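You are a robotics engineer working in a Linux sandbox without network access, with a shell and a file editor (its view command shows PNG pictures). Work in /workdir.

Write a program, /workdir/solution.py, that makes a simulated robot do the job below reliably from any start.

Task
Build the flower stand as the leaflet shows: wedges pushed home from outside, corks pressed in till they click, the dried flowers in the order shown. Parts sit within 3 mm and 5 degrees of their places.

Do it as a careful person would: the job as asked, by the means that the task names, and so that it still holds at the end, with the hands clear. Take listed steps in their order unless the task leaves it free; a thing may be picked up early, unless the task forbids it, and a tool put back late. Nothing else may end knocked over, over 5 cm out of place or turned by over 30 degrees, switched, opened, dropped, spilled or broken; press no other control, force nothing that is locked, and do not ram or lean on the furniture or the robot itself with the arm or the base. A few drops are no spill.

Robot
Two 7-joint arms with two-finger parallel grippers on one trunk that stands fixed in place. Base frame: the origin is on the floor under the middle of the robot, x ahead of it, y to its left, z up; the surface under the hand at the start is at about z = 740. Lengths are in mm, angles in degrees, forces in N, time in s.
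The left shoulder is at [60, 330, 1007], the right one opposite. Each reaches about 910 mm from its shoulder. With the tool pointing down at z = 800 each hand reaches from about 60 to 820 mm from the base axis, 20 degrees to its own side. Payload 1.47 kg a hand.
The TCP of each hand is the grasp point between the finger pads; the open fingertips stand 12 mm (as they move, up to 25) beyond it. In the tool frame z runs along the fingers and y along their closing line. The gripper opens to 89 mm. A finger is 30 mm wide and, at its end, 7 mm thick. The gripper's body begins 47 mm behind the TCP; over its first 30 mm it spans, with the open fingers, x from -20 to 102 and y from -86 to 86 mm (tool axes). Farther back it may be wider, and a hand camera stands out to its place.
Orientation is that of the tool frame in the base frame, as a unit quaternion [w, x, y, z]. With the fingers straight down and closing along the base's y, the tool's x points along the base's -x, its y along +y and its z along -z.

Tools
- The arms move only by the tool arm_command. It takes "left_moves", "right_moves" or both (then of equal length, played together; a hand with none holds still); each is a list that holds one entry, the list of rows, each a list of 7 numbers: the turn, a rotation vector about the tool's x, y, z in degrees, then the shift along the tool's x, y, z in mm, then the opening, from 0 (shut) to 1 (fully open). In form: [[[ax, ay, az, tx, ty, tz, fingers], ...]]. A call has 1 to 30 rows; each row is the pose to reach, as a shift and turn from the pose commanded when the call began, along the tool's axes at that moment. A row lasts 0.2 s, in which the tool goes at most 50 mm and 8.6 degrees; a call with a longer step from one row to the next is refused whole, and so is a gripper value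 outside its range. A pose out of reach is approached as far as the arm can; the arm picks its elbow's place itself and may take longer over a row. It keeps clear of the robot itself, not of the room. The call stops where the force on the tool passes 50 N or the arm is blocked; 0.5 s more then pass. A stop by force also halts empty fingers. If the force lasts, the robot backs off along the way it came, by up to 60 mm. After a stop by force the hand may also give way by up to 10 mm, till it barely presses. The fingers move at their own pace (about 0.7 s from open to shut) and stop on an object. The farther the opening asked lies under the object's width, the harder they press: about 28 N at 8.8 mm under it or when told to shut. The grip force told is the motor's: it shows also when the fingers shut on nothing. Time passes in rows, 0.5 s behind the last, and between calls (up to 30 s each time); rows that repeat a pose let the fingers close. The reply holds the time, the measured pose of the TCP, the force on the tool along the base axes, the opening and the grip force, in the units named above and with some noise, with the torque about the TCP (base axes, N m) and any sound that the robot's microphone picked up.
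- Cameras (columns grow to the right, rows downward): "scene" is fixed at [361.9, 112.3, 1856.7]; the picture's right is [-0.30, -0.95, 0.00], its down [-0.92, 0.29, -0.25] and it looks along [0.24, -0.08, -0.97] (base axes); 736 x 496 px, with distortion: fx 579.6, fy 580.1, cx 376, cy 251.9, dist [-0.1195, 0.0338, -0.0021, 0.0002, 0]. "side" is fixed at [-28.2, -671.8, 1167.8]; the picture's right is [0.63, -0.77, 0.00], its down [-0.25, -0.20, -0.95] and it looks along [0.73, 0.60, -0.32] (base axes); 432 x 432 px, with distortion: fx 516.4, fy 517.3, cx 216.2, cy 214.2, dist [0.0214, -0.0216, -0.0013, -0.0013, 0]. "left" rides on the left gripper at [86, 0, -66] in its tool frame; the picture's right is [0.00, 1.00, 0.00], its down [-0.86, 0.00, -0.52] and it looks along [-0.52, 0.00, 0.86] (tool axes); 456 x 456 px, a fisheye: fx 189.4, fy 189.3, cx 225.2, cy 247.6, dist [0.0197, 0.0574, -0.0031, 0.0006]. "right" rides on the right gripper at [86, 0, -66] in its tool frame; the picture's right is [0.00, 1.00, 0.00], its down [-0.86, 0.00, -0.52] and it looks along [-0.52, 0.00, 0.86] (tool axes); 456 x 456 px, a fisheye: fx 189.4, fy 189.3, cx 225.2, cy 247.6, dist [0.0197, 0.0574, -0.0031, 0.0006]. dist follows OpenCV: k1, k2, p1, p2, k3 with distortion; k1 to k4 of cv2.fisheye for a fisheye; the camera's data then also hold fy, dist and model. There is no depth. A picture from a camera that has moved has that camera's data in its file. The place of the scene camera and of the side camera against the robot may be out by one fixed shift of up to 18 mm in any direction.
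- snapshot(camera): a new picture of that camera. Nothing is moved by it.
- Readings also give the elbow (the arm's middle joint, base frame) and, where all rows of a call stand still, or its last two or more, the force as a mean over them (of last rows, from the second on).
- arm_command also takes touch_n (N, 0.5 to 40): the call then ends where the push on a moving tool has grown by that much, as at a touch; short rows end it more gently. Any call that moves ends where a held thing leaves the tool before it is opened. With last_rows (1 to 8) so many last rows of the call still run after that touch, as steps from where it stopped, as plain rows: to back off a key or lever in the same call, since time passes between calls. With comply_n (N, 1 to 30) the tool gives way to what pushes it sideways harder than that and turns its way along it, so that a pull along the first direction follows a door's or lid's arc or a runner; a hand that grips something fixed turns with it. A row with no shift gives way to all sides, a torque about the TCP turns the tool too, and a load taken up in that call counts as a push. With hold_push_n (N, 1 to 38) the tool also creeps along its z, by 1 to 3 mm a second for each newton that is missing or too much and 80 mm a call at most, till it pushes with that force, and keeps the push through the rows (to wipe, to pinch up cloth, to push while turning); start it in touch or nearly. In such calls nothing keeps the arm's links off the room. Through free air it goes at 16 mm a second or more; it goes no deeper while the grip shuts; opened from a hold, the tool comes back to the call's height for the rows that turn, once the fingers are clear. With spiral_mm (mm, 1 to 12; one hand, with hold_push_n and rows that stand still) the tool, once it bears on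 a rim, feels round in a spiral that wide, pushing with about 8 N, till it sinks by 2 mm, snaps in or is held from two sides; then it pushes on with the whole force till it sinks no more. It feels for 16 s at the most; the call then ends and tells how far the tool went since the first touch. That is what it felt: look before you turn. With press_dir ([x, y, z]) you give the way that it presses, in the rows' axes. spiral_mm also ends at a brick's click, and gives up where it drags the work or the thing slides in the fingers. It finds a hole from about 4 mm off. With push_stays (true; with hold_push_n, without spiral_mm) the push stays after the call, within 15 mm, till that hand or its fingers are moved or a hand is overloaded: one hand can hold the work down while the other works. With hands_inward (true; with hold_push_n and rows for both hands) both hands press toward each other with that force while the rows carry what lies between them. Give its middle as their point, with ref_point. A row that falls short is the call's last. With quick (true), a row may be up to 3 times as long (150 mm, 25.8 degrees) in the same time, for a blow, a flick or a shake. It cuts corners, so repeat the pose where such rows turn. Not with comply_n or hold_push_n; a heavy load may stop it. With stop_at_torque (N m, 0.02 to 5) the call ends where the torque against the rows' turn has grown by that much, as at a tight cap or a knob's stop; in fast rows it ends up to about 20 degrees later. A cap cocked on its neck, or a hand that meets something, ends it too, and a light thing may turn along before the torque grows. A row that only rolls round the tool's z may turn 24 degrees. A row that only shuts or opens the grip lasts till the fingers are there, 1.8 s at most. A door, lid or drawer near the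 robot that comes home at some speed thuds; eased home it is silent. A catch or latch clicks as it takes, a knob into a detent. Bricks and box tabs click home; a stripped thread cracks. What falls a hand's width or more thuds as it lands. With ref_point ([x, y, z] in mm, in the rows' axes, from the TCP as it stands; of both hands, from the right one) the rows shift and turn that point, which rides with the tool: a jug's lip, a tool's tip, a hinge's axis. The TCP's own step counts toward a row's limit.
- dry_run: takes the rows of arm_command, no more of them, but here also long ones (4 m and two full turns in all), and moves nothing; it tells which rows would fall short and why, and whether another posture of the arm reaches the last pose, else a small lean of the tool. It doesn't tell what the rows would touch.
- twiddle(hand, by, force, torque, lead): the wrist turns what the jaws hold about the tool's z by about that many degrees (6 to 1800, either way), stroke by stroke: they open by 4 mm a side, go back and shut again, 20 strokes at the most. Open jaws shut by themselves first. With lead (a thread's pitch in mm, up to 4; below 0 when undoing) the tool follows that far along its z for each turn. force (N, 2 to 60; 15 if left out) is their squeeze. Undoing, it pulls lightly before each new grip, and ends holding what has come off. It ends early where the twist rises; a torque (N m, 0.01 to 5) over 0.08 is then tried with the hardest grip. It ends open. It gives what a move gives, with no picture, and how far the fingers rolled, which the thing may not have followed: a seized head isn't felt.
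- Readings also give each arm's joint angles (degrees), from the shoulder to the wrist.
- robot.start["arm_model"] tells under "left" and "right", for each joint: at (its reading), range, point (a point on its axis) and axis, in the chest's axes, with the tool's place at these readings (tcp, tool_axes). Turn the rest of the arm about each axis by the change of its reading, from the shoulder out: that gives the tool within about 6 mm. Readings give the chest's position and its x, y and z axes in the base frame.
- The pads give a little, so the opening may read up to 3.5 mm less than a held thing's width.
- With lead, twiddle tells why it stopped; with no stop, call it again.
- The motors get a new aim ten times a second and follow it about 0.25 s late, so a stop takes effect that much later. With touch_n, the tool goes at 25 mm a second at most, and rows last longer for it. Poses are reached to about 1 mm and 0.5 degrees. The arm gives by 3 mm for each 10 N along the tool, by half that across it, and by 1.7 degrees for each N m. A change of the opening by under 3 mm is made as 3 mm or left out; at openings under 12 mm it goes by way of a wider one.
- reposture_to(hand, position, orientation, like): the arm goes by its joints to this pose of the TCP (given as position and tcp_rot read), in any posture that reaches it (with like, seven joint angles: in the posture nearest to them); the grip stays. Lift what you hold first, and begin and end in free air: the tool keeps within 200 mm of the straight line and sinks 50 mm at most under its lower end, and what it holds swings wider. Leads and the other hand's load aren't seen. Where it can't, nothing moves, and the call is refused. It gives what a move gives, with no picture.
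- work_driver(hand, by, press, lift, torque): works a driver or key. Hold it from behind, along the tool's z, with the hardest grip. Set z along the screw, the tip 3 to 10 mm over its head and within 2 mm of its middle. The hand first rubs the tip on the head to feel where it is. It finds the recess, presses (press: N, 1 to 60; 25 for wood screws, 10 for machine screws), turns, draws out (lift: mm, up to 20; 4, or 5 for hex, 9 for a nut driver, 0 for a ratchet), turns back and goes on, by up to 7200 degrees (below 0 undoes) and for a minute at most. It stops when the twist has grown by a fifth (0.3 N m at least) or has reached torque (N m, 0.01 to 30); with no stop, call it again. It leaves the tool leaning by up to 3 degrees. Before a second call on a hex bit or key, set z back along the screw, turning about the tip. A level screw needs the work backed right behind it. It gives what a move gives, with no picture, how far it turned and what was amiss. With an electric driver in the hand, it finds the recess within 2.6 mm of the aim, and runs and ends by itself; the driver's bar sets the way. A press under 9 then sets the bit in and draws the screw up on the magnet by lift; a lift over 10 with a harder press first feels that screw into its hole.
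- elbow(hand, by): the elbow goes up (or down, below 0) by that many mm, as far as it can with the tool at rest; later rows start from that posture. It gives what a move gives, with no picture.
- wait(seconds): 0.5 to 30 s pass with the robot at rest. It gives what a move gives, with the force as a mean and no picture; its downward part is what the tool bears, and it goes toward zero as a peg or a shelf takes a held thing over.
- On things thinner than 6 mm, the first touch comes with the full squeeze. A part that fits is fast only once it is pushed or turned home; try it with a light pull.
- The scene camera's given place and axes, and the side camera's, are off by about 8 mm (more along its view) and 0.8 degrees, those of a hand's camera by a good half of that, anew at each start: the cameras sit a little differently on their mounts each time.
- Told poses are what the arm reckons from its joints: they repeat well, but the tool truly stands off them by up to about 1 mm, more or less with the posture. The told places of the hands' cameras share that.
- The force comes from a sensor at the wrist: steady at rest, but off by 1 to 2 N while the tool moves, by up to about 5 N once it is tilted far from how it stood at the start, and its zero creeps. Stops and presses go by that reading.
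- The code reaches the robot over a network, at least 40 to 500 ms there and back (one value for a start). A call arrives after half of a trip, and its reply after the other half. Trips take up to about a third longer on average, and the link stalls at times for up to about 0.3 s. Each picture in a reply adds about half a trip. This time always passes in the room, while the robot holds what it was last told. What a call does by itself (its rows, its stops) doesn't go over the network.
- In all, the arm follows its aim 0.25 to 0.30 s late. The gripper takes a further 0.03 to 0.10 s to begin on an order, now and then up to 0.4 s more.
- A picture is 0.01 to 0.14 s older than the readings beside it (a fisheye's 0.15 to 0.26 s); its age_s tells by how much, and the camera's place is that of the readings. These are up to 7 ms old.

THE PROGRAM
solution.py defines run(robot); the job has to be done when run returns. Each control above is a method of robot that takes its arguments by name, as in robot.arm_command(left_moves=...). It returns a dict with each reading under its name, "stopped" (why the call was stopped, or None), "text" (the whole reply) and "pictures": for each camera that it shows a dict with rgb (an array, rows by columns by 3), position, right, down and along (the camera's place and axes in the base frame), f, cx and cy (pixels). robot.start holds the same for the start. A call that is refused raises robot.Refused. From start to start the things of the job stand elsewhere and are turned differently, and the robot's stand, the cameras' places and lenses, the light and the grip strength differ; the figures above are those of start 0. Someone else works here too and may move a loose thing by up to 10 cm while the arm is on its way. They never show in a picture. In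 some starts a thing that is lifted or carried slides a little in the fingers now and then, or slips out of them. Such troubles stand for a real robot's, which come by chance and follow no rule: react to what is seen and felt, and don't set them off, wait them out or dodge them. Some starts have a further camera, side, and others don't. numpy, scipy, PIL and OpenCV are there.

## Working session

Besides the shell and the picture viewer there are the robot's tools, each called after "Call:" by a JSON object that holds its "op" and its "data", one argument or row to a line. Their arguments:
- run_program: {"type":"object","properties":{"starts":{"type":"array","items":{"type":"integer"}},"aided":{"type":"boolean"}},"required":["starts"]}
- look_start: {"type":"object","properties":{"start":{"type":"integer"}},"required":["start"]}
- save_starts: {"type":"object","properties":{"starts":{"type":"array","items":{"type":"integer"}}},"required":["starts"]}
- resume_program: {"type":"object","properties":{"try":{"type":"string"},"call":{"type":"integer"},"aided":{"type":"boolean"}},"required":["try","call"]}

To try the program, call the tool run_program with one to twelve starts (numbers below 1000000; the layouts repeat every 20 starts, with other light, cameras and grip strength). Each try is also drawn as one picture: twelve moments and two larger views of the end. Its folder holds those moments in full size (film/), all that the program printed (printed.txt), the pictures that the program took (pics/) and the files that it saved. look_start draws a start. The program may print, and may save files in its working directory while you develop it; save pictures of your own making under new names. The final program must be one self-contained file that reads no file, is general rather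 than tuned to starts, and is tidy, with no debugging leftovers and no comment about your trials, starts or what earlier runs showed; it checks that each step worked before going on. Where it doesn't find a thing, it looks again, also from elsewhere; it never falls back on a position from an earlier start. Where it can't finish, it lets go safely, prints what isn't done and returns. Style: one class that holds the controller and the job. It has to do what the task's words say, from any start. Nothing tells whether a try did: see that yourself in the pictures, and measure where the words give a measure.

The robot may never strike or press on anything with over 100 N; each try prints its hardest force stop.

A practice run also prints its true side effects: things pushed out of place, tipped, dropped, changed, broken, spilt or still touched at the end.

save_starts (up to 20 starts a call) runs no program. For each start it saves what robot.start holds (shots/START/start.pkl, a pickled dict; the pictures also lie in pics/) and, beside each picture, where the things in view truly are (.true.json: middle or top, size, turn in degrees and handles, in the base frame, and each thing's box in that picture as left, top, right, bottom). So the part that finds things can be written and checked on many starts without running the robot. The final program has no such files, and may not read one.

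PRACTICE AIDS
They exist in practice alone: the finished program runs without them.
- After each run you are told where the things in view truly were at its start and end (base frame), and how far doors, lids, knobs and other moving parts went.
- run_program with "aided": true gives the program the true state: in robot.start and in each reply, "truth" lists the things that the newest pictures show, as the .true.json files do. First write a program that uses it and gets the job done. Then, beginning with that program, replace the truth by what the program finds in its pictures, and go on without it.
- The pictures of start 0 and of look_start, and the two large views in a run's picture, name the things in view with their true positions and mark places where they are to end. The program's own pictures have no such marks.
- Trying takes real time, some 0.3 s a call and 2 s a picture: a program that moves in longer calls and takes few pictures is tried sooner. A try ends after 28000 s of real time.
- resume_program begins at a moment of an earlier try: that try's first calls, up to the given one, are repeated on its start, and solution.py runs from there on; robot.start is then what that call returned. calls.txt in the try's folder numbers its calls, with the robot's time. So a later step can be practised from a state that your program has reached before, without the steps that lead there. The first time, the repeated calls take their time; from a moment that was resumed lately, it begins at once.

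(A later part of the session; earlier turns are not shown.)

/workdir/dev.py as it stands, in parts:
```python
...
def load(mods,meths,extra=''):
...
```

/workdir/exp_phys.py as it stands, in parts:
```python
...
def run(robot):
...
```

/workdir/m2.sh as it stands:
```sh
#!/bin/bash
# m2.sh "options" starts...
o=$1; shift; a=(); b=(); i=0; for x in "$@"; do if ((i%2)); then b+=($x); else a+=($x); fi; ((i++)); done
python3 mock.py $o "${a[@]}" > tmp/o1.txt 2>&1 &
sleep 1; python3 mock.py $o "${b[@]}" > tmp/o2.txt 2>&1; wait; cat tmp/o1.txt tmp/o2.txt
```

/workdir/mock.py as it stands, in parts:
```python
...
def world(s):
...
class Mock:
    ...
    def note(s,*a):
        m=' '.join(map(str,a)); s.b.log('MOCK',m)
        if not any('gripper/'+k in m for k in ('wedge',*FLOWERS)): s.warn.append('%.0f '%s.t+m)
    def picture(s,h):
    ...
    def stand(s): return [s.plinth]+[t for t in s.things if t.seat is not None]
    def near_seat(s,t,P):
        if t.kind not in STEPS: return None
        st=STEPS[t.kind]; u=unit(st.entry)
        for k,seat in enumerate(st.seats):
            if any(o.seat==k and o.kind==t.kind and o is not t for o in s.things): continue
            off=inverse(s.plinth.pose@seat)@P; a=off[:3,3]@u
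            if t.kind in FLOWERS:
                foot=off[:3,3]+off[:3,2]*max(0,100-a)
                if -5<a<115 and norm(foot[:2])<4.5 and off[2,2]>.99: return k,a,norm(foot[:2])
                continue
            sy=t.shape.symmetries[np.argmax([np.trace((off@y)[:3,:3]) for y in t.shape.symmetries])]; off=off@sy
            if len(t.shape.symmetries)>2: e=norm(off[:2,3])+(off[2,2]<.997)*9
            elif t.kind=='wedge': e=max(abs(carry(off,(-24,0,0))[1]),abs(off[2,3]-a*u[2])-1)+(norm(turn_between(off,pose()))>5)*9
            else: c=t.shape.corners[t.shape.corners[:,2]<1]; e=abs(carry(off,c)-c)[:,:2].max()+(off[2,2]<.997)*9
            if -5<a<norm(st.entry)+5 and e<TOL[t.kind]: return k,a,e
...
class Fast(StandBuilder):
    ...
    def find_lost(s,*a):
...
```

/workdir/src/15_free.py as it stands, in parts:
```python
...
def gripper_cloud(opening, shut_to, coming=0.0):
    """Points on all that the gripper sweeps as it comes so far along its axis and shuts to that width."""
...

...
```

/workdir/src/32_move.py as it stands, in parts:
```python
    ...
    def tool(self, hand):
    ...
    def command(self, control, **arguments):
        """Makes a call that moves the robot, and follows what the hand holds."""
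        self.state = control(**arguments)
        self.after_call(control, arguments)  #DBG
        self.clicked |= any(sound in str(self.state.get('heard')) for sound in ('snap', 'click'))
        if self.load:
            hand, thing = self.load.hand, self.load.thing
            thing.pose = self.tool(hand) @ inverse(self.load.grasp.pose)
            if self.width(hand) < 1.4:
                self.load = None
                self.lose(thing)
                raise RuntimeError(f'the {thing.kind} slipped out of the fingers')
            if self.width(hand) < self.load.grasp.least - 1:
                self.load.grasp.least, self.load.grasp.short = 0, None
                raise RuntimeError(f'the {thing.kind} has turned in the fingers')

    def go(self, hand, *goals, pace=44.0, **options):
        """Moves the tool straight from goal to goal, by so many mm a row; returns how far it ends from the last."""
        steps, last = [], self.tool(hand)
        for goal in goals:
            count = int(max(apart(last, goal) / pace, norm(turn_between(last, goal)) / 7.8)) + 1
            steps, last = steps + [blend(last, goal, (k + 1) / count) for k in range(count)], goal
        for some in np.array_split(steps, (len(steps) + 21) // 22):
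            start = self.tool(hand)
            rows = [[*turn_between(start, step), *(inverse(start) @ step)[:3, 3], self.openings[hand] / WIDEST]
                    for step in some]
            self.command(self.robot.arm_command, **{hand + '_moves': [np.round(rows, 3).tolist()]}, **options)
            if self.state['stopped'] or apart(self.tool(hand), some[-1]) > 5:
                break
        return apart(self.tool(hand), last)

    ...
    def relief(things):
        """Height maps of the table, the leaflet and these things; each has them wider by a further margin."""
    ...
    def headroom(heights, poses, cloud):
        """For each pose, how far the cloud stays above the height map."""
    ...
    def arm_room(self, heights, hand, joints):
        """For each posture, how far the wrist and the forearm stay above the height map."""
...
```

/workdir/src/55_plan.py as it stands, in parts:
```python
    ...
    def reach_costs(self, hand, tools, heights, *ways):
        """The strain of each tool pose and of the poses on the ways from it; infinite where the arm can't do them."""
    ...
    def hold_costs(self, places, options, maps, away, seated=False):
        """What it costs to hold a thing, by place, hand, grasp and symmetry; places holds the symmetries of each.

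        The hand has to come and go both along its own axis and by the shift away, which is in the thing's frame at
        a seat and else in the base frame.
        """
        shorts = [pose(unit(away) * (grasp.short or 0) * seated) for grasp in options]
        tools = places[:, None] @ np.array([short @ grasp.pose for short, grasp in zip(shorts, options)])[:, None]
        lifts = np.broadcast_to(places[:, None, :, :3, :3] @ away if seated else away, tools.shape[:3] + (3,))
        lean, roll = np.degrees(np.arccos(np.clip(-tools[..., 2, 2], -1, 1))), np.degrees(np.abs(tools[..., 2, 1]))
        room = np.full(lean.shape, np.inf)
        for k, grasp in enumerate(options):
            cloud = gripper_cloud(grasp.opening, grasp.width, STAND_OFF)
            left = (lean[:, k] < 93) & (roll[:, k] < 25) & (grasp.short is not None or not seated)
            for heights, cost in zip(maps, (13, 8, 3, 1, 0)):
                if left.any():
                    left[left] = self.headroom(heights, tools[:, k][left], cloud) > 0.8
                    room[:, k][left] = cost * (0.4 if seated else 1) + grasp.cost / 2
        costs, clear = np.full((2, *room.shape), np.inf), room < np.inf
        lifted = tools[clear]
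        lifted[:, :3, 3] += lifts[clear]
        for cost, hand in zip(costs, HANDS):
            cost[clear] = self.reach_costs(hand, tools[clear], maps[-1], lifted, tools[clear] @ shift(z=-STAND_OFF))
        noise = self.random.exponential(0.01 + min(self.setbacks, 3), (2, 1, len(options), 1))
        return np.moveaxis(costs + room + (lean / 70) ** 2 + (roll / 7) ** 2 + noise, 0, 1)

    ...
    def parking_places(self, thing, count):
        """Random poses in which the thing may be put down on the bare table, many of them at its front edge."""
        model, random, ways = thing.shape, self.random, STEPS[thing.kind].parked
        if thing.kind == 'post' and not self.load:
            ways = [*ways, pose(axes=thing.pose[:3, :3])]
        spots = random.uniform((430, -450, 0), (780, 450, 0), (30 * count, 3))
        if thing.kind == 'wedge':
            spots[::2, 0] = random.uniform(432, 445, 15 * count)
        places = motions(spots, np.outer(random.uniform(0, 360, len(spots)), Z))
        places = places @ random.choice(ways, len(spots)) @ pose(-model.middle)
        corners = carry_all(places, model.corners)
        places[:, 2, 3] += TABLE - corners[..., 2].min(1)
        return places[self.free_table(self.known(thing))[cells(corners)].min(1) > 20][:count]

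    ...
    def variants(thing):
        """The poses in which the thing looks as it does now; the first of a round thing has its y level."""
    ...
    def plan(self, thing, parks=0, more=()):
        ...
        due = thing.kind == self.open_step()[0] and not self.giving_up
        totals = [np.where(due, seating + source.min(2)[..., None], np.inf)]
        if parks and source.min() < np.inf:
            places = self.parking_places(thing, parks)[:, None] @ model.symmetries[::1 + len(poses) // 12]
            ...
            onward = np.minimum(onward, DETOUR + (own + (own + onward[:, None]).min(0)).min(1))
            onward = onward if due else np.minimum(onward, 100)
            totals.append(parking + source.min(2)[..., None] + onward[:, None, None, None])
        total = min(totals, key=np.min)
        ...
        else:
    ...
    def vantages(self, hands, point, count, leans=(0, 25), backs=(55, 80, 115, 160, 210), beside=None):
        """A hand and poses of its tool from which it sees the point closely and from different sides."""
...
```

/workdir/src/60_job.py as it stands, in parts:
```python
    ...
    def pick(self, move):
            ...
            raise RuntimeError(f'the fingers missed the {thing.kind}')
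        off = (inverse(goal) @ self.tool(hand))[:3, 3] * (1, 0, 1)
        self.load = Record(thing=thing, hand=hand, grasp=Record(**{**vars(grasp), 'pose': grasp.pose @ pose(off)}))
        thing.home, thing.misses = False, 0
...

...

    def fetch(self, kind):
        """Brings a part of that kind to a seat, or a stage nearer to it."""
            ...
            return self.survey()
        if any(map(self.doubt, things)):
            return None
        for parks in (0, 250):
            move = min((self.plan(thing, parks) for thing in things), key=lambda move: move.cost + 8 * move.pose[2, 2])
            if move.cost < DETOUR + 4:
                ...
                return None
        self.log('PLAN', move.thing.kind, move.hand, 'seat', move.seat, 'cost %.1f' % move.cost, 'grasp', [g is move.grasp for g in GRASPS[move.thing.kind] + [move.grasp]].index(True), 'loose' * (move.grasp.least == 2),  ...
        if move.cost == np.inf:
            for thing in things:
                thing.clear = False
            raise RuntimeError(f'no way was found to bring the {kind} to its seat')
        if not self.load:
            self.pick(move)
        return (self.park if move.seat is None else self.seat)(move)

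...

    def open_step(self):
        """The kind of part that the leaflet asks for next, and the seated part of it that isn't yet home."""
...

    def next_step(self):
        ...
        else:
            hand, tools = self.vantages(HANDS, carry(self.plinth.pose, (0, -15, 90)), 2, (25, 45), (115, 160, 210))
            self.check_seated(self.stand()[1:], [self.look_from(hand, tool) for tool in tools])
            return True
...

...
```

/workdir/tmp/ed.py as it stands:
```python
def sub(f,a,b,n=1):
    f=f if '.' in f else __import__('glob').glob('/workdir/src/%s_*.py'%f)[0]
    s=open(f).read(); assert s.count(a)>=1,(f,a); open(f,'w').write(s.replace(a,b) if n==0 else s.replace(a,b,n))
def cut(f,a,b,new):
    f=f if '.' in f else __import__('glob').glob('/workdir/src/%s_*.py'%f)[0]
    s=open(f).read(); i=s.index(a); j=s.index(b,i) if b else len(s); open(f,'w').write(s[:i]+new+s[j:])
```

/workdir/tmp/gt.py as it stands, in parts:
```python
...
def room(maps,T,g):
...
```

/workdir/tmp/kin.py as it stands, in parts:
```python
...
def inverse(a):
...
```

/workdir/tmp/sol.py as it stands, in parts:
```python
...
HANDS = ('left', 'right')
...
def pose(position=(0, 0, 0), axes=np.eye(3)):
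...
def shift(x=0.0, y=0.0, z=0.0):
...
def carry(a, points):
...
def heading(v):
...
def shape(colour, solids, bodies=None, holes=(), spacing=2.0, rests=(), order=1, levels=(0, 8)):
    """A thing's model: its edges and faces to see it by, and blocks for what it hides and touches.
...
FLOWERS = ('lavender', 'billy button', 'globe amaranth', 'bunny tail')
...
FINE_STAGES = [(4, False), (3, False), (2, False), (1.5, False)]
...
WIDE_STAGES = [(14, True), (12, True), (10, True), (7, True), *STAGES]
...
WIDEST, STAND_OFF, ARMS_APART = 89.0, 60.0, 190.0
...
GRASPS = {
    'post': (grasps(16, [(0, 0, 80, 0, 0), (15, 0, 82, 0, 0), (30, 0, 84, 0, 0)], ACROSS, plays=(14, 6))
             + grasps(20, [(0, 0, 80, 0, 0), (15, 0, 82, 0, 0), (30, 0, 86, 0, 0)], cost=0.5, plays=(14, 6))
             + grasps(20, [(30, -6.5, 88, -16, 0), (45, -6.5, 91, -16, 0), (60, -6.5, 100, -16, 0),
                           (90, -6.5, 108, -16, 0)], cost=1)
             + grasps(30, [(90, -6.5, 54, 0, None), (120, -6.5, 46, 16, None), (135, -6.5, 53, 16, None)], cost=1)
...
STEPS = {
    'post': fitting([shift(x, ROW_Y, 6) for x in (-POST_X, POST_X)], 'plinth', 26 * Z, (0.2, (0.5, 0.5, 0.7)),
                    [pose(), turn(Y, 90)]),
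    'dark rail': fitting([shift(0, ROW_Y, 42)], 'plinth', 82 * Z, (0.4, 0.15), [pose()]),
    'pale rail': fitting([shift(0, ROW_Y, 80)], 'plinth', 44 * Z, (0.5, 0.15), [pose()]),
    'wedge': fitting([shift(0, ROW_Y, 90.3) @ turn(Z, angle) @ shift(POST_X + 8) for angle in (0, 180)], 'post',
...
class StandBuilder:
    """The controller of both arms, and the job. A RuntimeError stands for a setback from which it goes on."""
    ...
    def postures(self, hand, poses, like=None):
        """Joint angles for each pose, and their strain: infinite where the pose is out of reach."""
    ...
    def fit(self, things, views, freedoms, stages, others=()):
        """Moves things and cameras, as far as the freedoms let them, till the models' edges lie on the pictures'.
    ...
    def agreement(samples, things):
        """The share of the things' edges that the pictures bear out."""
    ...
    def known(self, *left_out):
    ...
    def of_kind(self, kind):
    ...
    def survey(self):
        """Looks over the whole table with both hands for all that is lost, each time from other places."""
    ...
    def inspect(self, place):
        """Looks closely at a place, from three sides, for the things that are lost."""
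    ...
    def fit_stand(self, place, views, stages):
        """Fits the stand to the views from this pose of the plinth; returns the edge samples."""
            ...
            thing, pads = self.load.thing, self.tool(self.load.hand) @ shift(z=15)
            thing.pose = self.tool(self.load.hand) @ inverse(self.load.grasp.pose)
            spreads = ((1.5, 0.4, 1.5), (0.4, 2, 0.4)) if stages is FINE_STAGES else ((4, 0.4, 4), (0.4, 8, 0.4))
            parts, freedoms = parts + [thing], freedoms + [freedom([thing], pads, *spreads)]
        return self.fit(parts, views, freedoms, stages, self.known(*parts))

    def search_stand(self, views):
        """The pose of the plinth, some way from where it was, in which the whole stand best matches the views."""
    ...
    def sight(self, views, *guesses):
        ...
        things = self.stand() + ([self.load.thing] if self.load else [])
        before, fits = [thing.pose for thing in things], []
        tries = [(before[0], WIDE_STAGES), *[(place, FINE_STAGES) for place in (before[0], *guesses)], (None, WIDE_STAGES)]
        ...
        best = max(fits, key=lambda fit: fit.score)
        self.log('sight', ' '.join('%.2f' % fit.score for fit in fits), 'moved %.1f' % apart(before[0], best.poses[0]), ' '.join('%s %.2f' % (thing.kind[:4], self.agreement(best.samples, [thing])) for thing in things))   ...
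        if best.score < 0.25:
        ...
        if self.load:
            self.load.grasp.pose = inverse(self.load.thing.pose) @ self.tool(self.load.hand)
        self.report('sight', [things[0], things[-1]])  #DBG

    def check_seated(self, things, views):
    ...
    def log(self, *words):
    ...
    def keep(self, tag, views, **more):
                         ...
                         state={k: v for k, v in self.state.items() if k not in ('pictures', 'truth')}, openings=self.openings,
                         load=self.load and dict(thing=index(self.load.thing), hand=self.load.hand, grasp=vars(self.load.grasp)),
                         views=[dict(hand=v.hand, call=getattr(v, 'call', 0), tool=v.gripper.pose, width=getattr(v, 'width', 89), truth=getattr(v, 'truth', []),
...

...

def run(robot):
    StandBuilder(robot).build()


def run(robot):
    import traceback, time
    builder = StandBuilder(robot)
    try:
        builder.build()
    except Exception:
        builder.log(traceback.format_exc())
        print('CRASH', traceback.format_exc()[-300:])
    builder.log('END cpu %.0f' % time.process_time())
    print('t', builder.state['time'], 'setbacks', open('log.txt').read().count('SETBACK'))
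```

```bash
cd /workdir && (./m2.sh "fast" 2 4 8 10 11 13 18 19 7 > tmp/rest.txt 2>&1 &) ; grep -B7 -A3 "HIT load/dark" tmp/mock12/log.txt | cut -c1-170; grep -B5 -A4 "fell short" tmp/mock12/log.txt | cut -c1-170;  grep -B6 -A3 "HIT gripper/post" tmp/mock14/log.txt | cut -c1-170; grep "PLAN\|way out" tmp/mock16/log.txt | sed -n 5,22p | cut -c1-170;  grep "PLAN\|way out" tmp/mock12/log.txt | cut -c1-140
```

```text
 759.0 check tube 1.00/1.00
 759.0 way out tube 201 [3.8] []
 759.0 PLAN tube right seat None cost 32.1 grasp 26 loose [ 624. -188.  763.] park [815.  22. 752.]
 765.2    #310 r rows15 [ 653.7 -217.3  833. ] lean 12 J [ 5 43  5 77  3 71 30] F [0, 0, 0] w 62.0  
 765.2    #311 look right
 769.3    #312 r rows14 touch_n=3 [ 642.2 -212.5  774.2] lean 12 J [ 5 45  5 83  3 63 30] F [0, 0, 0] w 62.0  
 770.4    #313 r rows1 [ 642.2 -212.3  774.1] lean 12 J [ 5 45  5 83  3 63 30] F [0, 0, 0] w 25.0  
 770.4 MOCK HIT load/dark rail [ 642. -212.  785.]
 770.4 MOCK HIT load/pale rail [ 642. -212.  797.]
 772.1    #314 r rows4 [ 642.2 -212.4  819.3] lean 12 J [ 5 41  6 81  3 68 31] F [0, 0, 0] w 25.0  
 777.5    #315 r rows22 [790.7  25.6 801.8] lean 36 J [ 10  69  25  54   0  31 -28] F [0, 0, 0] w 25.0  
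 549.6    #226 r rows11 [ 739.  -483.4  951.3] lean 25 J [-10  43   9  63 -32  71 -95] F [0, 0, 0] w 46.0  
 549.6    #227 look right
 553.5    #228 r rows12 [ 736.3 -531.6  927. ] lean 11 J [-14  55   3  41 -14  82 -42] F [0, 0, 0] w 46.0  
 556.6    #229 r rows11 [ 732.7 -545.8  912.6] lean 0 J [-18  66   1  24  -1  90   2] F [0, 0, 0] w 46.0  
 556.6    #230 look right
 556.6 MOCK fell short right [ 733. -546.  913.] [-18.  66.   1.  24.  -1.  90.   2.]
 558.2    #231 r rows21 [ 732.7 -545.8  912.6] lean 0 J [-18  66   1  24  -1  90   2] F [0, 0, 0] w 46.0  
 562.6    #232 r repost [ 701.9 -552.9  905.9] lean 25 J [-24  29   4  96  13  32 149] F [0, 0, 0] w 46.0  
 562.6    #233 look right
 568.3    #234 r rows21 [ 633.9 -171.1  878.3] lean 0 J [  2  30  17  93 -10  59 141] F [0, 0, 0] w 46.0  
 318.4 check wedg 1.00/1.00
 323.2    #146 r rows17 [594.7 -29.2 908.8] lean 0 J [26 31  5 85 -3 65  0] F [0, 0, 0] w 58.0  
 323.2    #147 look right
 323.2 check wedg 1.00/1.00
 326.4    #148 r rows9 touch_n=4 [594.8 -29.8 869. ] lean 0 J [26 33  4 88 -3 59  0] F [0, 0, 0] w 58.0  
 327.5    #149 r rows1 [594.9 -30.  869. ] lean 0 J [26 33  4 88 -3 59  0] F [0, 0, 0] w 30  
 327.5 MOCK HIT gripper/post [595. -30. 869.]
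 329.6    #150 r rows6 [594.8 -30.  929.1] lean 0 J [26 30  5 83 -2 68  0] F [0, 0, 0] w 58.0  
 329.6 pinched 30
 329.6    #151 look right
 167.2 PLAN wedge left seat 1 cost 3.1 grasp 8  [ 461. -200.  756.] 
 202.9 way out wedge 4200 [2.8] []
 202.9 PLAN wedge left seat 0 cost inf grasp 0  [ 457. -173.  747.] 
 228.3 way out wedge 4217 [3.1] []
 228.3 PLAN wedge left seat 0 cost inf grasp 0  [ 457. -173.  747.] 
 247.6 way out wedge 4124 [3.2] []
 247.6 PLAN wedge left seat 0 cost inf grasp 0  [ 457. -173.  747.] 
 273.2 way out wedge 4261 [3.6] []
 273.2 PLAN wedge left seat 0 cost inf grasp 0  [ 457. -173.  747.] 
 291.4 way out wedge 4178 [3.2] []
 291.4 PLAN wedge left seat 0 cost inf grasp 0  [ 457. -173.  747.] 
 314.9 way out wedge 4164 [4.] []
 314.9 PLAN wedge right seat None cost 63.8 grasp 68 loose [ 457. -173.  747.] park [450. 199. 743.]
 371.7 PLAN wedge right seat None cost 28.9 grasp 53  [441. 193. 743.] park [434. 254. 740.]
 428.4 PLAN wedge left seat 0 cost 5.7 grasp 14  [435. 249. 750.] 
 507.3 PLAN tube right seat 2 cost 7.4 grasp 13  [ 549. -454.  753.] 
 555.7 PLAN tube right seat 1 cost 6.4 grasp 16  [ 689. -442.  753.] 
 586.9 PLAN tube right seat 0 cost 2.3 grasp 2  [ 723. -403.  786.] 
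  72.9 PLAN post right seat 1 cost 4.9 grasp 26  [625.  -4. 760.] 
 102.3 PLAN post left seat None cost 20.9 grasp 42  [527.   0. 748.] park [497. 469. 748.]
 156.3 PLAN post left seat 0 cost 4.7 grasp 30  [515. 419. 748.] 
 217.1 PLAN dark rail left seat 0 cost 2.3 grasp 4  [609. 288. 761.] 
 244.3 PLAN pale rail left seat 0 cost 1.2 grasp 0  [613. 203. 761.] 
 316.4 way out wedge 3752 [2.7] []
 316.4 way out wedge 3792 [2.6] []
 316.4 PLAN wedge right seat None cost 36.2 grasp 68 loose [ 449. -357.  743.] park [435. -22. 740.]
 370.2 PLAN wedge right seat 1 cost 3.0 grasp 2  [431. -34. 755.] 
 401.4 way out wedge 3829 [3.1] []
 401.4 PLAN wedge right seat None cost 41.6 grasp 68 loose [ 446. -490.  743.] park [425. 108. 743.]
 451.0 PLAN wedge right seat None cost 21.3 grasp 34  [436. 111. 743.] park [434. 187. 740.]
 499.3 PLAN wedge left seat 0 cost 2.9 grasp 6  [435. 192. 750.] 
 578.9 PLAN tube right seat 1 cost 0.9 grasp 6  [ 535. -504.  786.] 
 606.5 PLAN tube right seat 2 cost 4.0 grasp 0  [ 742. -363.  786.] 
 631.8 way out tube 256 [2.7] []
 631.8 way out tube 208 [5.5] []
 631.8 PLAN tube right seat None cost 24.8 grasp 26 loose [ 751. -553.  752.] park [ 796. -204.  752.]
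 688.4 PLAN tube right seat None cost 20.0 grasp 20  [ 746. -158.  752.] park [ 781. -238.  752.]
 731.9 PLAN tube right seat 0 cost 4.3 grasp 13  [ 757. -199.  752.] 
 759.0 way out tube 201 [3.8] []
 759.0 PLAN tube right seat None cost 32.1 grasp 26 loose [ 624. -188.  763.] park [815.  22. 752.]
 805.2 PLAN tube right seat 3 cost 7.6 grasp 17  [773.  14. 752.] 
 850.8 PLAN cork right seat 3 cost 4.6 grasp 17  [ 452. -271.  753.] 
 894.8 PLAN cork right seat 1 cost 1.8 grasp 8  [ 565. -399.  759.] 
 929.7 PLAN cork right seat 0 cost 2.0 grasp 8  [ 520. -259.  758.] 
 978.2 PLAN cork right seat 2 cost 3.3 grasp 4  [ 591. -479.  759.] 
1023.4 PLAN lavender right seat 0 cost 15.1 grasp 2  [ 703. -396.  890.] 
1051.9 PLAN billy button right seat 0 cost 5.2 grasp 2  [ 703. -283.  879.] 
1091.2 PLAN globe amaranth right seat 0 cost 4.1 grasp 2  [ 703. -452.  879.] 
1119.1 PLAN bunny tail right seat 0 cost 3.4 grasp 2  [ 703. -339.  886.] 
1144.8 PLAN sign right seat 0 cost 11.9 grasp 6  [ 500. -370.  763.] 
```

```bash
cd /workdir && python3 - <<'EOF'
exec(open('/workdir/tmp/ed.py').read())
sub('55',"""        if thing.kind == 'post' and not self.load:
            ways = [*ways, pose(axes=thing.pose[:3, :3])]
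""","""        if thing.pose[2, 2] < 0.9 and not self.load:
            ways = [*ways, pose(axes=thing.pose[:3, :3])]
""")
sub('55',"onward = onward if due else np.minimum(onward, 100)","onward = onward if due and not more else np.minimum(onward, 60)")
cut('60','    def fetch(',"        if any(map(self.doubt","""    def fetch(self, things):
        \"\"\"Brings one of these parts to a seat, or a stage nearer to it, or out of the way.\"\"\"
""")
sub('60',"f'no way was found to bring the {kind} to its seat'","f'no way was found to move the {move.thing.kind}'")
sub('60',"        return (self.park if move.seat is None else self.seat)(move)","        (self.park if move.seat is None else self.seat)(move)")
sub('60',"                return None\n        self.log('PLAN'","                return\n        self.log('PLAN'")
sub('60',"            return None\n        for parks","            return\n        for parks")
cut('60',"        if self.load:\n            self.fetch(self.load.thing.kind)","        else:\n            hand, tools = self.vantages(HANDS, carry(self.plinth","""        due = [thing for thing in self.known(*self.stand()) if thing.kind == kind]
        if self.load:
            self.fetch([self.load.thing])
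        elif lost:
            self.inspect(lost[0].last)
        elif self.plinth.pose is None or kind and not (loose or due):
            self.survey()
        elif self.clutter():
            self.fetch(self.clutter())
        elif loose:
            {'post': self.drag, 'wedge': self.pinch, 'cork': self.press}[kind](loose)
        elif kind:
            self.fetch(due)
""")
sub('60',"    def open_step(self):","""    def clutter(self):
        \"\"\"The loose parts that lie on the plinth or lean on it.\"\"\"
        return [thing for thing in self.known(*self.stand()) if thing.kind in STEPS
                and (np.abs(carry(inverse(self.plinth.pose) @ thing.pose, thing.shape.cloud)[:, :2]) < (120, 48)).all(1).any()]

    def open_step(self):""")
# load prior
sub('52',"""            thing.pose = self.tool(self.load.hand) @ inverse(self.load.grasp.pose)
            spreads = ((1.5, 0.4, 1.5), (0.4, 2, 0.4)) if stages is FINE_STAGES else ((4, 0.4, 4), (0.4, 8, 0.4))
""","""            thing.pose = self.tool(self.load.hand) @ inverse(self.load.taken)
            spreads = ((0.6, 0.4, 0.6), (0.3, 0.5, 0.3)) if stages is FINE_STAGES else ((4, 0.4, 4), (0.4, 8, 0.4))
""")
cut('52',"        before, fits = [thing.pose for thing in things], []","        self.log('sight'","""        before = [thing.pose for thing in things]

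        def attempt(place, stages):
            samples = self.fit_stand(place, views, stages)
            result = Record(score=self.agreement(samples, things) + 0.02 * (stages is FINE_STAGES), stages=stages,
                            poses=[thing.pose for thing in things], samples=samples)
            for thing, old in zip(things, before):
                thing.pose = old
            return result

        fits = [attempt(before[0], WIDE_STAGES), *[attempt(place, FINE_STAGES) for place in (before[0], *guesses)]]
        if max(fit.score for fit in fits) < 0.4:
            fits.insert(0, attempt(self.search_stand(views), WIDE_STAGES))
        best = max(fits, key=lambda fit: fit.score)
        if best.stages is WIDE_STAGES:
            best = max(best, attempt(best.poses[0], FINE_STAGES), key=lambda fit: fit.score)
""")
sub('52',"""            self.load.grasp.pose = inverse(self.load.thing.pose) @ self.tool(self.load.hand)
""","""            self.load.grasp.pose = inverse(self.load.thing.pose) @ self.tool(self.load.hand)
            self.load.taken = self.load.grasp.pose if best.stages is WIDE_STAGES else self.load.taken
""")
sub('52',"' '.join('%.2f' % fit.score for fit in fits), ","' '.join('%.2f' % fit.score for fit in fits), 'WIDE' if best.stages is WIDE_STAGES else 'fine', ")
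sub('60',"""        off = (inverse(goal) @ self.tool(hand))[:3, 3] * (1, 0, 1)
        self.load = Record(thing=thing, hand=hand, grasp=Record(**{**vars(grasp), 'pose': grasp.pose @ pose(off)}))""","""        taken = grasp.pose @ pose((inverse(goal) @ self.tool(hand))[:3, 3] * (1, 0, 1))
        self.load = Record(thing=thing, hand=hand, grasp=Record(**{**vars(grasp), 'pose': taken}), taken=taken)""")
sub('80',"hand=self.load.hand, ","hand=self.load.hand, taken=self.load.taken, ")
EOF
cat > tmp/fl.py <<'EOF'
import sys; sys.path.insert(0,'/workdir')
from mock import *
for n in (3,9):
    m=Mock(n,True,False); b=Fast(m); m.b=b; b.find_lost()
    for t in b.things:
        if t.kind in('tube','cork','wedge'): t.pose=None
    t=b.of_kind('lavender')[0]; P=b.variants(t); maps=b.relief(b.known(t)); G=GRASPS[t.kind]
    for k,g in enumerate(G):
        for s,p in enumerate(P):
            T=p@g.pose; hr=[b.headroom(h,[T],gripper_cloud(g.opening,g.width,STAND_OFF))[0] for h in maps]
            if hr[0]>0:
                q,c=b.postures('right',[T]); 
                if c[0]<np.inf: print(n,k,'to %.0f'%heading(T[:,2]),np.round(hr),q[0].round(),c.round(1),b.arm_room(maps[-1],'right',q).round())
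EOF
python3 tmp/fl.py; sleep 100; cat tmp/rest.txt | cut -c1-300
```

```text
3 0 to -11 [9. 6. 6. 6. 6.] [ 35.  73. -44. 119.  23. -75.  39.] [36.6] [-0.]
3 0 to 4 [25. 25. 25.  8.  7.] [-62.  85.  57. 122. -31. -62. -57.] [27.1] [16.]
3 2 to -26 [ 44.  44.  33. -16. -57.] [   8.   27.   -6.  123. -142.   48.  162.] [12.7] [181.]
3 2 to -11 [45. 45. 45. 45. 45.] [ 31.  54. -39. 128.   7. -63.  30.] [26.6] [63.]
3 2 to 4 [45. 45. 45. 45. 45.] [-60.  66.  57. 129.  -8. -56. -54.] [21.9] [83.]
3 2 to 19 [ 45.  45.  45.  45. -21.] [ -29.   28.   14.  121.  133.   45. -162.] [8.9] [190.]
3 4 to -11 [9. 9. 9. 9. 6.] [ 36.  73. -44. 120.  23. -76.  39.] [37.3] [-1.]
3 4 to 4 [10. 10. 10. 10.  9.] [-63.  85.  57. 123. -31. -63. -58.] [27.4] [17.]
3 4 to 34 [  8.   8. -53. -60. -60.] [ -52.   45.   31.  113.  106.   59. -163.] [2.2] [133.]
9 0 to -29 [  5.   5. -30. -64. -74.] [  43.   41.  -26.  118. -121.   62.  168.] [5.9] [123.]
9 0 to -14 [6. 6. 6. 6. 6.] [  13.   33.   -0.  126. -152.   71.  169.] [19.1] [116.]
9 0 to 1 [23. 23. 10. 10.  7.] [ 28.  64. -27. 118.  13. -82.  22.] [42.1] [-10.]
9 2 to -30 [ 33. -16. -16. -28. -57.] [  43.   34.  -30.  117. -117.   43.  158.] [3.6] [180.]
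9 2 to -15 [45. 45. 45. 45. 45.] [   9.   26.    1.  124. -147.   48.  161.] [15.3] [179.]
9 2 to 0 [45. 45. 45. 45. 45.] [ 26.  48. -25. 128.   3. -65.  17.] [28.2] [59.]
9 2 to 16 [45. 45. 45. 45. -9.] [-59.  76.  66. 130.  -5. -50. -69.] [18.8] [103.]
9 4 to -29 [  5.   5.   5.   5. -64.] [  44.   41.  -26.  119. -121.   63.  168.] [5.8] [123.]
9 4 to 1 [10. 10. 10. 10. 10.] [ 29.  63. -28. 119.  13. -83.  23.] [43.] [-10.]
9 4 to 16 [27. 27.  8.  8.  8.] [   7.   32.  -11.  129.  161.   72. -169.] [24.9] [135.]
```

```bash
cd /workdir && ls runs | head -40; ls runs/007_start0 2>/dev/null; head -20 runs/007_start0/calls.txt | cut -c1-220; python3 - <<'EOF'
import pickle,glob
for f in sorted(glob.glob('/workdir/runs/005_start*/shots.pkl')):
    sh=pickle.load(open(f,'rb'))[0]
    import numpy as np
    print(f[-22:],[round(s[1].get('age_s',-1),2) for s in sh[2:6]],[round(s[2]['time'],1) for s in sh[2:8]])
EOF
cat tmp/rest.txt | cut -c1-300
```

```text
002_start0
003_start0
004_start0
004_start1
004_start2
005_start0
005_start1
005_start12
005_start14
005_start15
005_start16
005_start17
005_start18
005_start3
005_start5
005_start7
005_start9
006_start0
006_start20
006_start40
007_start0
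007_start100
007_start20
007_start40
007_start60
007_start80
calls.txt
film
film.png
log.txt
pics
printed.txt
shots.pkl
solution.py
1 4.4 s reposture_to
2 7.2 s reposture_to
3 8.7 s arm_command
4 9.9 s arm_command
5 11.2 s arm_command
6 13.4 s reposture_to
7 15.5 s arm_command
8 15.6 s snapshot
9 17.6 s arm_command
10 21.6 s arm_command
11 22.6 s arm_command
12 24.1 s arm_command
13 24.2 s snapshot
14 25.2 s arm_command
15 27.8 s reposture_to
16 29.3 s arm_command
17 30.5 s arm_command
18 31.8 s arm_command
19 34.4 s reposture_to
20 35.6 s arm_command
s/005_start0/shots.pkl [0.2, 0.24, 0.2, 0.23] [10.0, 10.0, 12.8, 12.8, 15.2, 15.2]
s/005_start1/shots.pkl [0.19, 0.21, 0.22, 0.2] [6.9, 6.9, 10.5, 10.5, 13.7, 13.7]
/005_start12/shots.pkl [0.24, 0.19, 0.26, 0.2] [11.4, 11.4, 15.3, 15.3, 18.8, 18.8]
/005_start14/shots.pkl [0.23, 0.24, 0.23, 0.23] [11.0, 11.0, 14.2, 14.2, 17.1, 17.1]
/005_start15/shots.pkl [0.23, 0.2, 0.22, 0.22] [10.0, 10.0, 12.6, 12.6, 14.9, 14.9]
/005_start16/shots.pkl [0.17, 0.18, 0.19, 0.17] [9.9, 9.9, 12.6, 12.6, 14.9, 14.9]
/005_start17/shots.pkl [0.23, 0.22, 0.25, 0.21] [9.8, 9.8, 12.5, 12.5, 14.8, 14.8]
/005_start18/shots.pkl [0.26, 0.21, 0.24, 0.19] [7.0, 7.0, 9.6, 9.6, 11.7, 11.7]
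s/005_start3/shots.pkl [0.22, 0.24, 0.23, 0.23] [9.7, 9.7, 14.3, 14.3, 18.5, 18.5]
s/005_start5/shots.pkl [0.17, 0.19, 0.17, 0.19] [10.4, 10.4, 13.5, 13.5, 16.2, 16.2]
s/005_start7/shots.pkl [0.24, 0.23, 0.22, 0.22] [11.7, 11.7, 14.3, 14.3, 16.6, 16.6]
s/005_start9/shots.pkl [0.23, 0.23, 0.24, 0.23] [6.3, 6.3, 9.4, 9.4, 12.1, 12.1]
```

```bash
cd /workdir && grep -n -A12 "def go\|def snap\|def look\|def shoot\|def shot" runs/007_start0/solution.py | cut -c1-200 | head -70; for s in 0 20 40 60 80 100; do awk '{if ($4=="snapshot") printf "%.1f ", $2-p; p=$2}' runs/007_start$s/calls.txt; echo; done; grep -n "snapshot\|wait\|sleep" runs/005_start0/solution.py | cut -c1-200; cat tmp/rest.txt | cut -c1-300
```

```text
163:    def go(self,h,goal,tag='',g=None,n=None,still=1,**kw):
164-        a=self.aim[h]
165-        if g is not None: self.open[h]=g
166-        n=n or int(max(1,np.ceil(norm(turn_between(a,goal))/8),np.ceil(norm((goal-a)[:3,3])/40)))
167-        self.call('arm_command',**{h+'_moves':self.rows(h,goal,n,still,self.open[h])},**kw)
168-        if tag: self.rep(h,tag)
169-        if self.state['stopped'] or 'hold_push_n' in kw: 
170-            F=np.array(self.state[h+'_wrist_force']); self.aim[h]=moved(self.tool(h),-F*[.2,.2,.55])
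171-    def by(self,h,d,tag='',**kw): self.go(h,moved(self.aim[h],d),tag,**kw)
172-    def grip(self,h,w,tag='grip'): self.go(h,self.aim[h],tag,g=w/89,still=0)
173-    def jump(self,h,goal):
174-        q,s=self.postures(h,[goal]); x=Rotation.from_matrix(goal[:3,:3]).as_quat(scalar_first=True)
175-        if not np.isfinite(s[0]): self.log('unreachable',goal[:3,3])
--
186:    def look(self,*cams):
187-        out=[]
188-        for c in cams:
189-            self.n+=1; t=time.time(); o=self.robot.snapshot(camera=c); self.times.append((c,0,round(time.time()-t,1))); self.shots.append((c,o['pictures'][c],{k:v for k,v in self.state.items() if 
190-        for t in out: self.truth.setdefault(t['name'],[])
191-        for n in set(t['name'] for t in out):
192-            for t in out:
193-                if t['name']==n:
194-                    self.truth[n]=[o for o in self.truth[n] if norm(np.subtract(o['centre'],t['centre']))>8]+[t]
195-        return out
196-    def show(self,name,*cams):
197-        seen=set()
198-        for t in self.look(*cams):
0.1 0.1 0.1 0.1 0.1 0.1 0.1 0.1 0.2 0.1 0.1 0.2 0.1 0.1 0.1 0.1 
0.2 0.2 0.3 0.2 0.2 0.3 0.3 0.3 0.2 0.3 0.3 0.3 0.2 0.3 0.3 0.2 
0.2 0.2 0.2 0.2 0.2 0.2 0.2 0.2 0.2 0.2 0.2 0.2 0.2 0.2 0.3 0.2 
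0.3 0.2 0.3 0.3 0.2 0.3 0.3 0.3 0.3 0.2 0.3 0.3 0.2 0.2 0.3 
0.3 0.3 0.4 0.3 0.3 0.3 0.4 0.4 0.3 0.4 0.4 0.3 0.4 0.3 0.3 
0.1 0.1 0.1 0.1 0.1 0.1 0.1 0.1 0.1 0.1 0.1 0.1 0.1 0.1 0.1 
164:        o=self.robot.snapshot(camera=c); self.shots.append((c,o['pictures'][c],{k:v for k,v in self.state.items() if k!='pictures'}))
188:    b.call('wait',seconds=0.5)
```

```bash
cd /workdir && python3 - <<'EOF'
exec(open('/workdir/tmp/ed.py').read())
sub('32',"""        for some in np.array_split(steps, (len(steps) + 21) // 22):
""","""        steps += [last] * (len(steps) > 1 and not options)
        for some in np.array_split(steps, (len(steps) + 25) // 26):
""")
sub('91',"    builder = StandBuilder(robot)\n","""    builder = StandBuilder(robot)
    step = builder.next_step
    def limited():
        if builder.state['time'] > LIMIT:
            raise LookupError('debug time limit')
        return step()
    builder.next_step = limited
""")
sub('91',"\n\ndef run(robot):","\n\nLIMIT = 950\n\n\ndef run(robot):")
EOF
sleep 120; cat tmp/rest.txt | cut -c1-300
```

```text
The flower stand is built.
== 2: sim 654s cpu 24 real 31 calls 307 missing [] parks 0
    84 fell short left [ 607. -119.  911.] [39. 62. -0. 34.  0. 84. 59.] | 221 HIT gripper/post [ 610. -126.  869.]
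    
The flower stand is built.
== 8: sim 811s cpu 32 real 42 calls 356 missing [] parks 2
    
    
The flower stand is built.
== 11: sim 785s cpu 30 real 39 calls 354 missing [] parks 2
    
    
The flower stand is built.
== 18: sim 861s cpu 28 real 37 calls 371 missing [] parks 1
    
    
The flower stand is built.
== 7: sim 984s cpu 31 real 40 calls 423 missing [] parks 2
    
    
The flower stand is built.
== 4: sim 726s cpu 26 real 35 calls 335 missing [] parks 1
    235 HIT gripper/post [593.   7. 869.] | 319 HIT gripper/post [476. 197. 869.]
    
Not done: wedge, tube, cork, lavender, billy button, globe amaranth, bunny tail, sign (mock limit).
== 10: sim 335s cpu 8 real 10 calls 226 missing ['lavender', 'billy button', 'globe amaranth', 'bunny tail', 'tube', 'tube', 'tube', 'tube', 'cork', 'cork', 'cork', 'cork', 'wedge', 'wedge', 'sign'] parks 0
    
    228.2 the wedge does not go in | 245.9 the wedge does not go in | 263.6 the wedge does not go in | 281.2 the wedge does not go in | 298.9 the wedge does not go in | 316.6 the wedge does not go in
The flower stand is built.
== 13: sim 895s cpu 35 real 46 calls 392 missing [] parks 3
    872 joint leap [75.  1. 74.  0.  2.  6.  2.]
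    
The flower stand is built.
== 19: sim 722s cpu 27 real 35 calls 336 missing [] parks 1
    
    
```

```bash
cd /workdir && grep -B22 -m1 "does not go in" tmp/mock10/log.txt | cut -c1-170 | head -12; grep "PLAN wedge" tmp/mock10/log.txt | head -3; python3 - <<'EOF'
import sys; sys.path.insert(0,'/workdir')
from mock import *
for t in world(10):
    if t.kind=='wedge': print(t.pose.round(2))
EOF
```

```text
 217.7    #102 look right
 217.7 wedge out 28.1 0.7
 217.7 MOCK HIT gripper/billy button [659. -54. 864.]
 219.2    #103 r rows1 [658.7 -54.5 863.5] lean 15 J [ 6 52 25 62 -5 74 74] F [0, 0, 0] w 6.0  
 219.2    #104 look right
 220.7    #105 r rows4 touch_n=4 [658.7 -54.5 863.5] lean 15 J [ 6 52 25 62 -5 74 74] F [0, 0, 0] w 6.0 force changed: gripper/billy button 
 220.7    #106 look right
 220.7 wedge out 28.2 -0.7
 220.7 MOCK HIT gripper/billy button [659. -54. 863.]
 222.2    #107 r rows1 [658.8 -54.3 863.4] lean 15 J [ 6 52 25 62 -5 74 74] F [0, 0, 0] w 6.0  
 222.2    #108 look right
 223.7    #109 r rows4 touch_n=4 [658.8 -54.3 863.4] lean 15 J [ 6 52 25 61 -5 74 74] F [0, 0, 0] w 6.0 force changed: gripper/billy button 
 192.5 PLAN wedge right seat 0 cost 6.0 grasp 10  [ 711. -352.  750.] 
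 228.2 PLAN wedge right seat 0 cost 1.7 grasp 68  [643. -36. 842.] 
 245.9 PLAN wedge right seat 0 cost 3.5 grasp 68  [643. -36. 841.] 
[[   0.45   -0.89    0.    570.27]
 [   0.89    0.45    0.   -152.54]
 [   0.      0.      1.    748.  ]
 [   0.      0.      0.      1.  ]]
[[  -0.91    0.42    0.    706.47]
 [  -0.42   -0.91    0.   -354.11]
 [   0.      0.      1.    740.  ]
 [   0.      0.      0.      1.  ]]
```

```bash
cd /workdir && python3 - <<'EOF'
exec(open('/workdir/tmp/ed.py').read())
cut('55',"        lifts = np.broadcast_to(","        lean, roll =","""        lifted = tools.copy()
        lifted[..., :3, 3] += places[:, None, :, :3, :3] @ away if seated else away
""")
sub('55',"""                if left.any():
                    left[left] = self.headroom(heights, tools[:, k][left], cloud) > 0.8
                    room[:, k][left] = cost * (0.4 if seated else 1) + grasp.cost / 2
""","""                for poses in (tools, lifted)[:1 + away[:2].any()]:
                    if left.any():
                        left[left] = self.headroom(heights, poses[:, k][left], cloud) > 0.8
                room[:, k][left] = cost * (0.4 if seated else 1) + grasp.cost / 2
""")
sub('55',"""        lifted = tools[clear]
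        lifted[:, :3, 3] += lifts[clear]
        for cost, hand in zip(costs, HANDS):
            cost[clear] = self.reach_costs(hand, tools[clear], maps[-1], lifted, tools[clear] @ shift(z=-STAND_OFF))
""","""        tools, lifted = tools[clear], lifted[clear]
        for cost, hand in zip(costs, HANDS):
            cost[clear] = self.reach_costs(hand, tools, maps[-1], lifted, tools @ shift(z=-STAND_OFF))
""")
sub('mock.py',"if not any('gripper/'+k in m for k in ('wedge',*FLOWERS)):","if not any('gripper/'+t.kind in m and t.seat is not None for t in s.things if t.kind in ('wedge','post',*FLOWERS)):")
EOF
time timeout 570 ./m2.sh "" 10 16 12 0 | cut -c1-420
```

```text
Not done: wedge, tube, cork, lavender, billy button, globe amaranth, bunny tail, sign (the wedge does not go in).
== 10: sim 831s cpu 70 real 106 calls 677 missing ['post', 'lavender', 'billy button', 'globe amaranth', 'bunny tail', 'tube', 'tube', 'tube', 'tube', 'cork', 'cork', 'cork', 'cork', 'wedge', 'sign'] parks 1
    125 HIT load/plinth [500. 159. 852.] | 276 dropped wedge 25 | 821 dropped wedge 25
    326.9 the wedge does not go in | 346.3 the wedge does not go in | 365.7 the wedge does not go in | 385.0 the wedge does not go in | 404.4 the wedge does not go in | 423.7 the wedge does not go in | 443.0 the wedge does not go in | 462.3 the wedge does not go in | 481.7 the wedge does not go in | 501.0 the wedge does not go in | 520.3 the wedge does not go in | 539.7 the wedge does not go in | 559.0 the wedge does
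Not done: post, dark rail, pale rail, wedge, tube, cork, lavender, billy button, globe amaranth, bunny tail, sign (the fingers missed the post).
== 12: sim 498s cpu 32 real 45 calls 229 missing ['pale rail', 'dark rail', 'post', 'lavender', 'billy button', 'globe amaranth', 'bunny tail', 'tube', 'tube', 'tube', 'tube', 'cork', 'cork', 'cork', 'cork', 'wedge', 'wedge', 'sign'] parks 1
    231 spiral post | 232 HIT load/plinth [ 637. -137.  848.] | 233 HIT load/plinth [ 637. -137.  847.] | 233 dropped post 9
    252.6 the fingers missed the post | 262.5 the fingers missed the post | 272.1 the fingers missed the post | 281.8 the fingers missed the post | 291.6 the fingers missed the post | 301.2 the fingers missed the post | 310.7 the fingers missed the post | 320.3 the fingers missed the post | 329.9 the fingers missed the post | 339.3 the fingers missed the post | 348.9 the fingers missed the post | 358.7 the fingers mi
Not done: lavender, billy button, globe amaranth, bunny tail, sign (the lavender does not go in).
== 16: sim 1232s cpu 115 real 152 calls 683 missing ['lavender', 'billy button', 'globe amaranth', 'bunny tail', 'sign'] parks 3
    1225 dropped lavender 125
    799.5 the lavender does not go in | 816.4 the lavender does not go in | 833.2 the lavender does not go in | 850.1 the lavender does not go in | 866.9 the lavender does not go in | 883.8 the lavender does not go in | 900.6 the lavender does not go in | 917.5 the lavender does not go in | 934.4 the lavender does not go in | 951.2 the lavender does not go in | 968.1 the lavender does not go in | 984.9 the lavender d
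Not done: lavender, billy button, globe amaranth, bunny tail, sign (the lavender does not go in).
== 0: sim 1348s cpu 122 real 160 calls 711 missing ['lavender', 'billy button', 'globe amaranth', 'bunny tail', 'sign'] parks 3
    389 HIT load/pale rail [549.  13. 862.] | 389 dropped tube 23 | 491 HIT load/pale rail [518.  91. 863.] | 491 dropped tube 24 | 547 HIT load/plinth [602. 107. 779.] | 547 HIT load/dark rail [602. 107. 790.] | 548 HIT load/pale rail [602. 107. 813.] | 549 HIT load/pale rail [602. 107. 813.] | 549 HIT load/dark rail [612. 103. 810.] | 683 OPEN HIT gripper/tube | 683 HIT gripper/tube [ 457. -451.  777.] | 1341 dropp
    390.5 the tube is not in its seat | 492.5 the tube is not in its seat | 948.8 the lavender does not go in | 965.7 the lavender does not go in | 982.5 the lavender does not go in | 999.5 the lavender does not go in | 1016.4 the lavender does not go in | 1033.3 the lavender does not go in | 1050.0 the lavender does not go in | 1066.9 the lavender does not go in | 1083.8 the lavender does not go in | 1100.7 the lave
real	5m14.268s
user	7m27.403s
sys	0m1.877s
```

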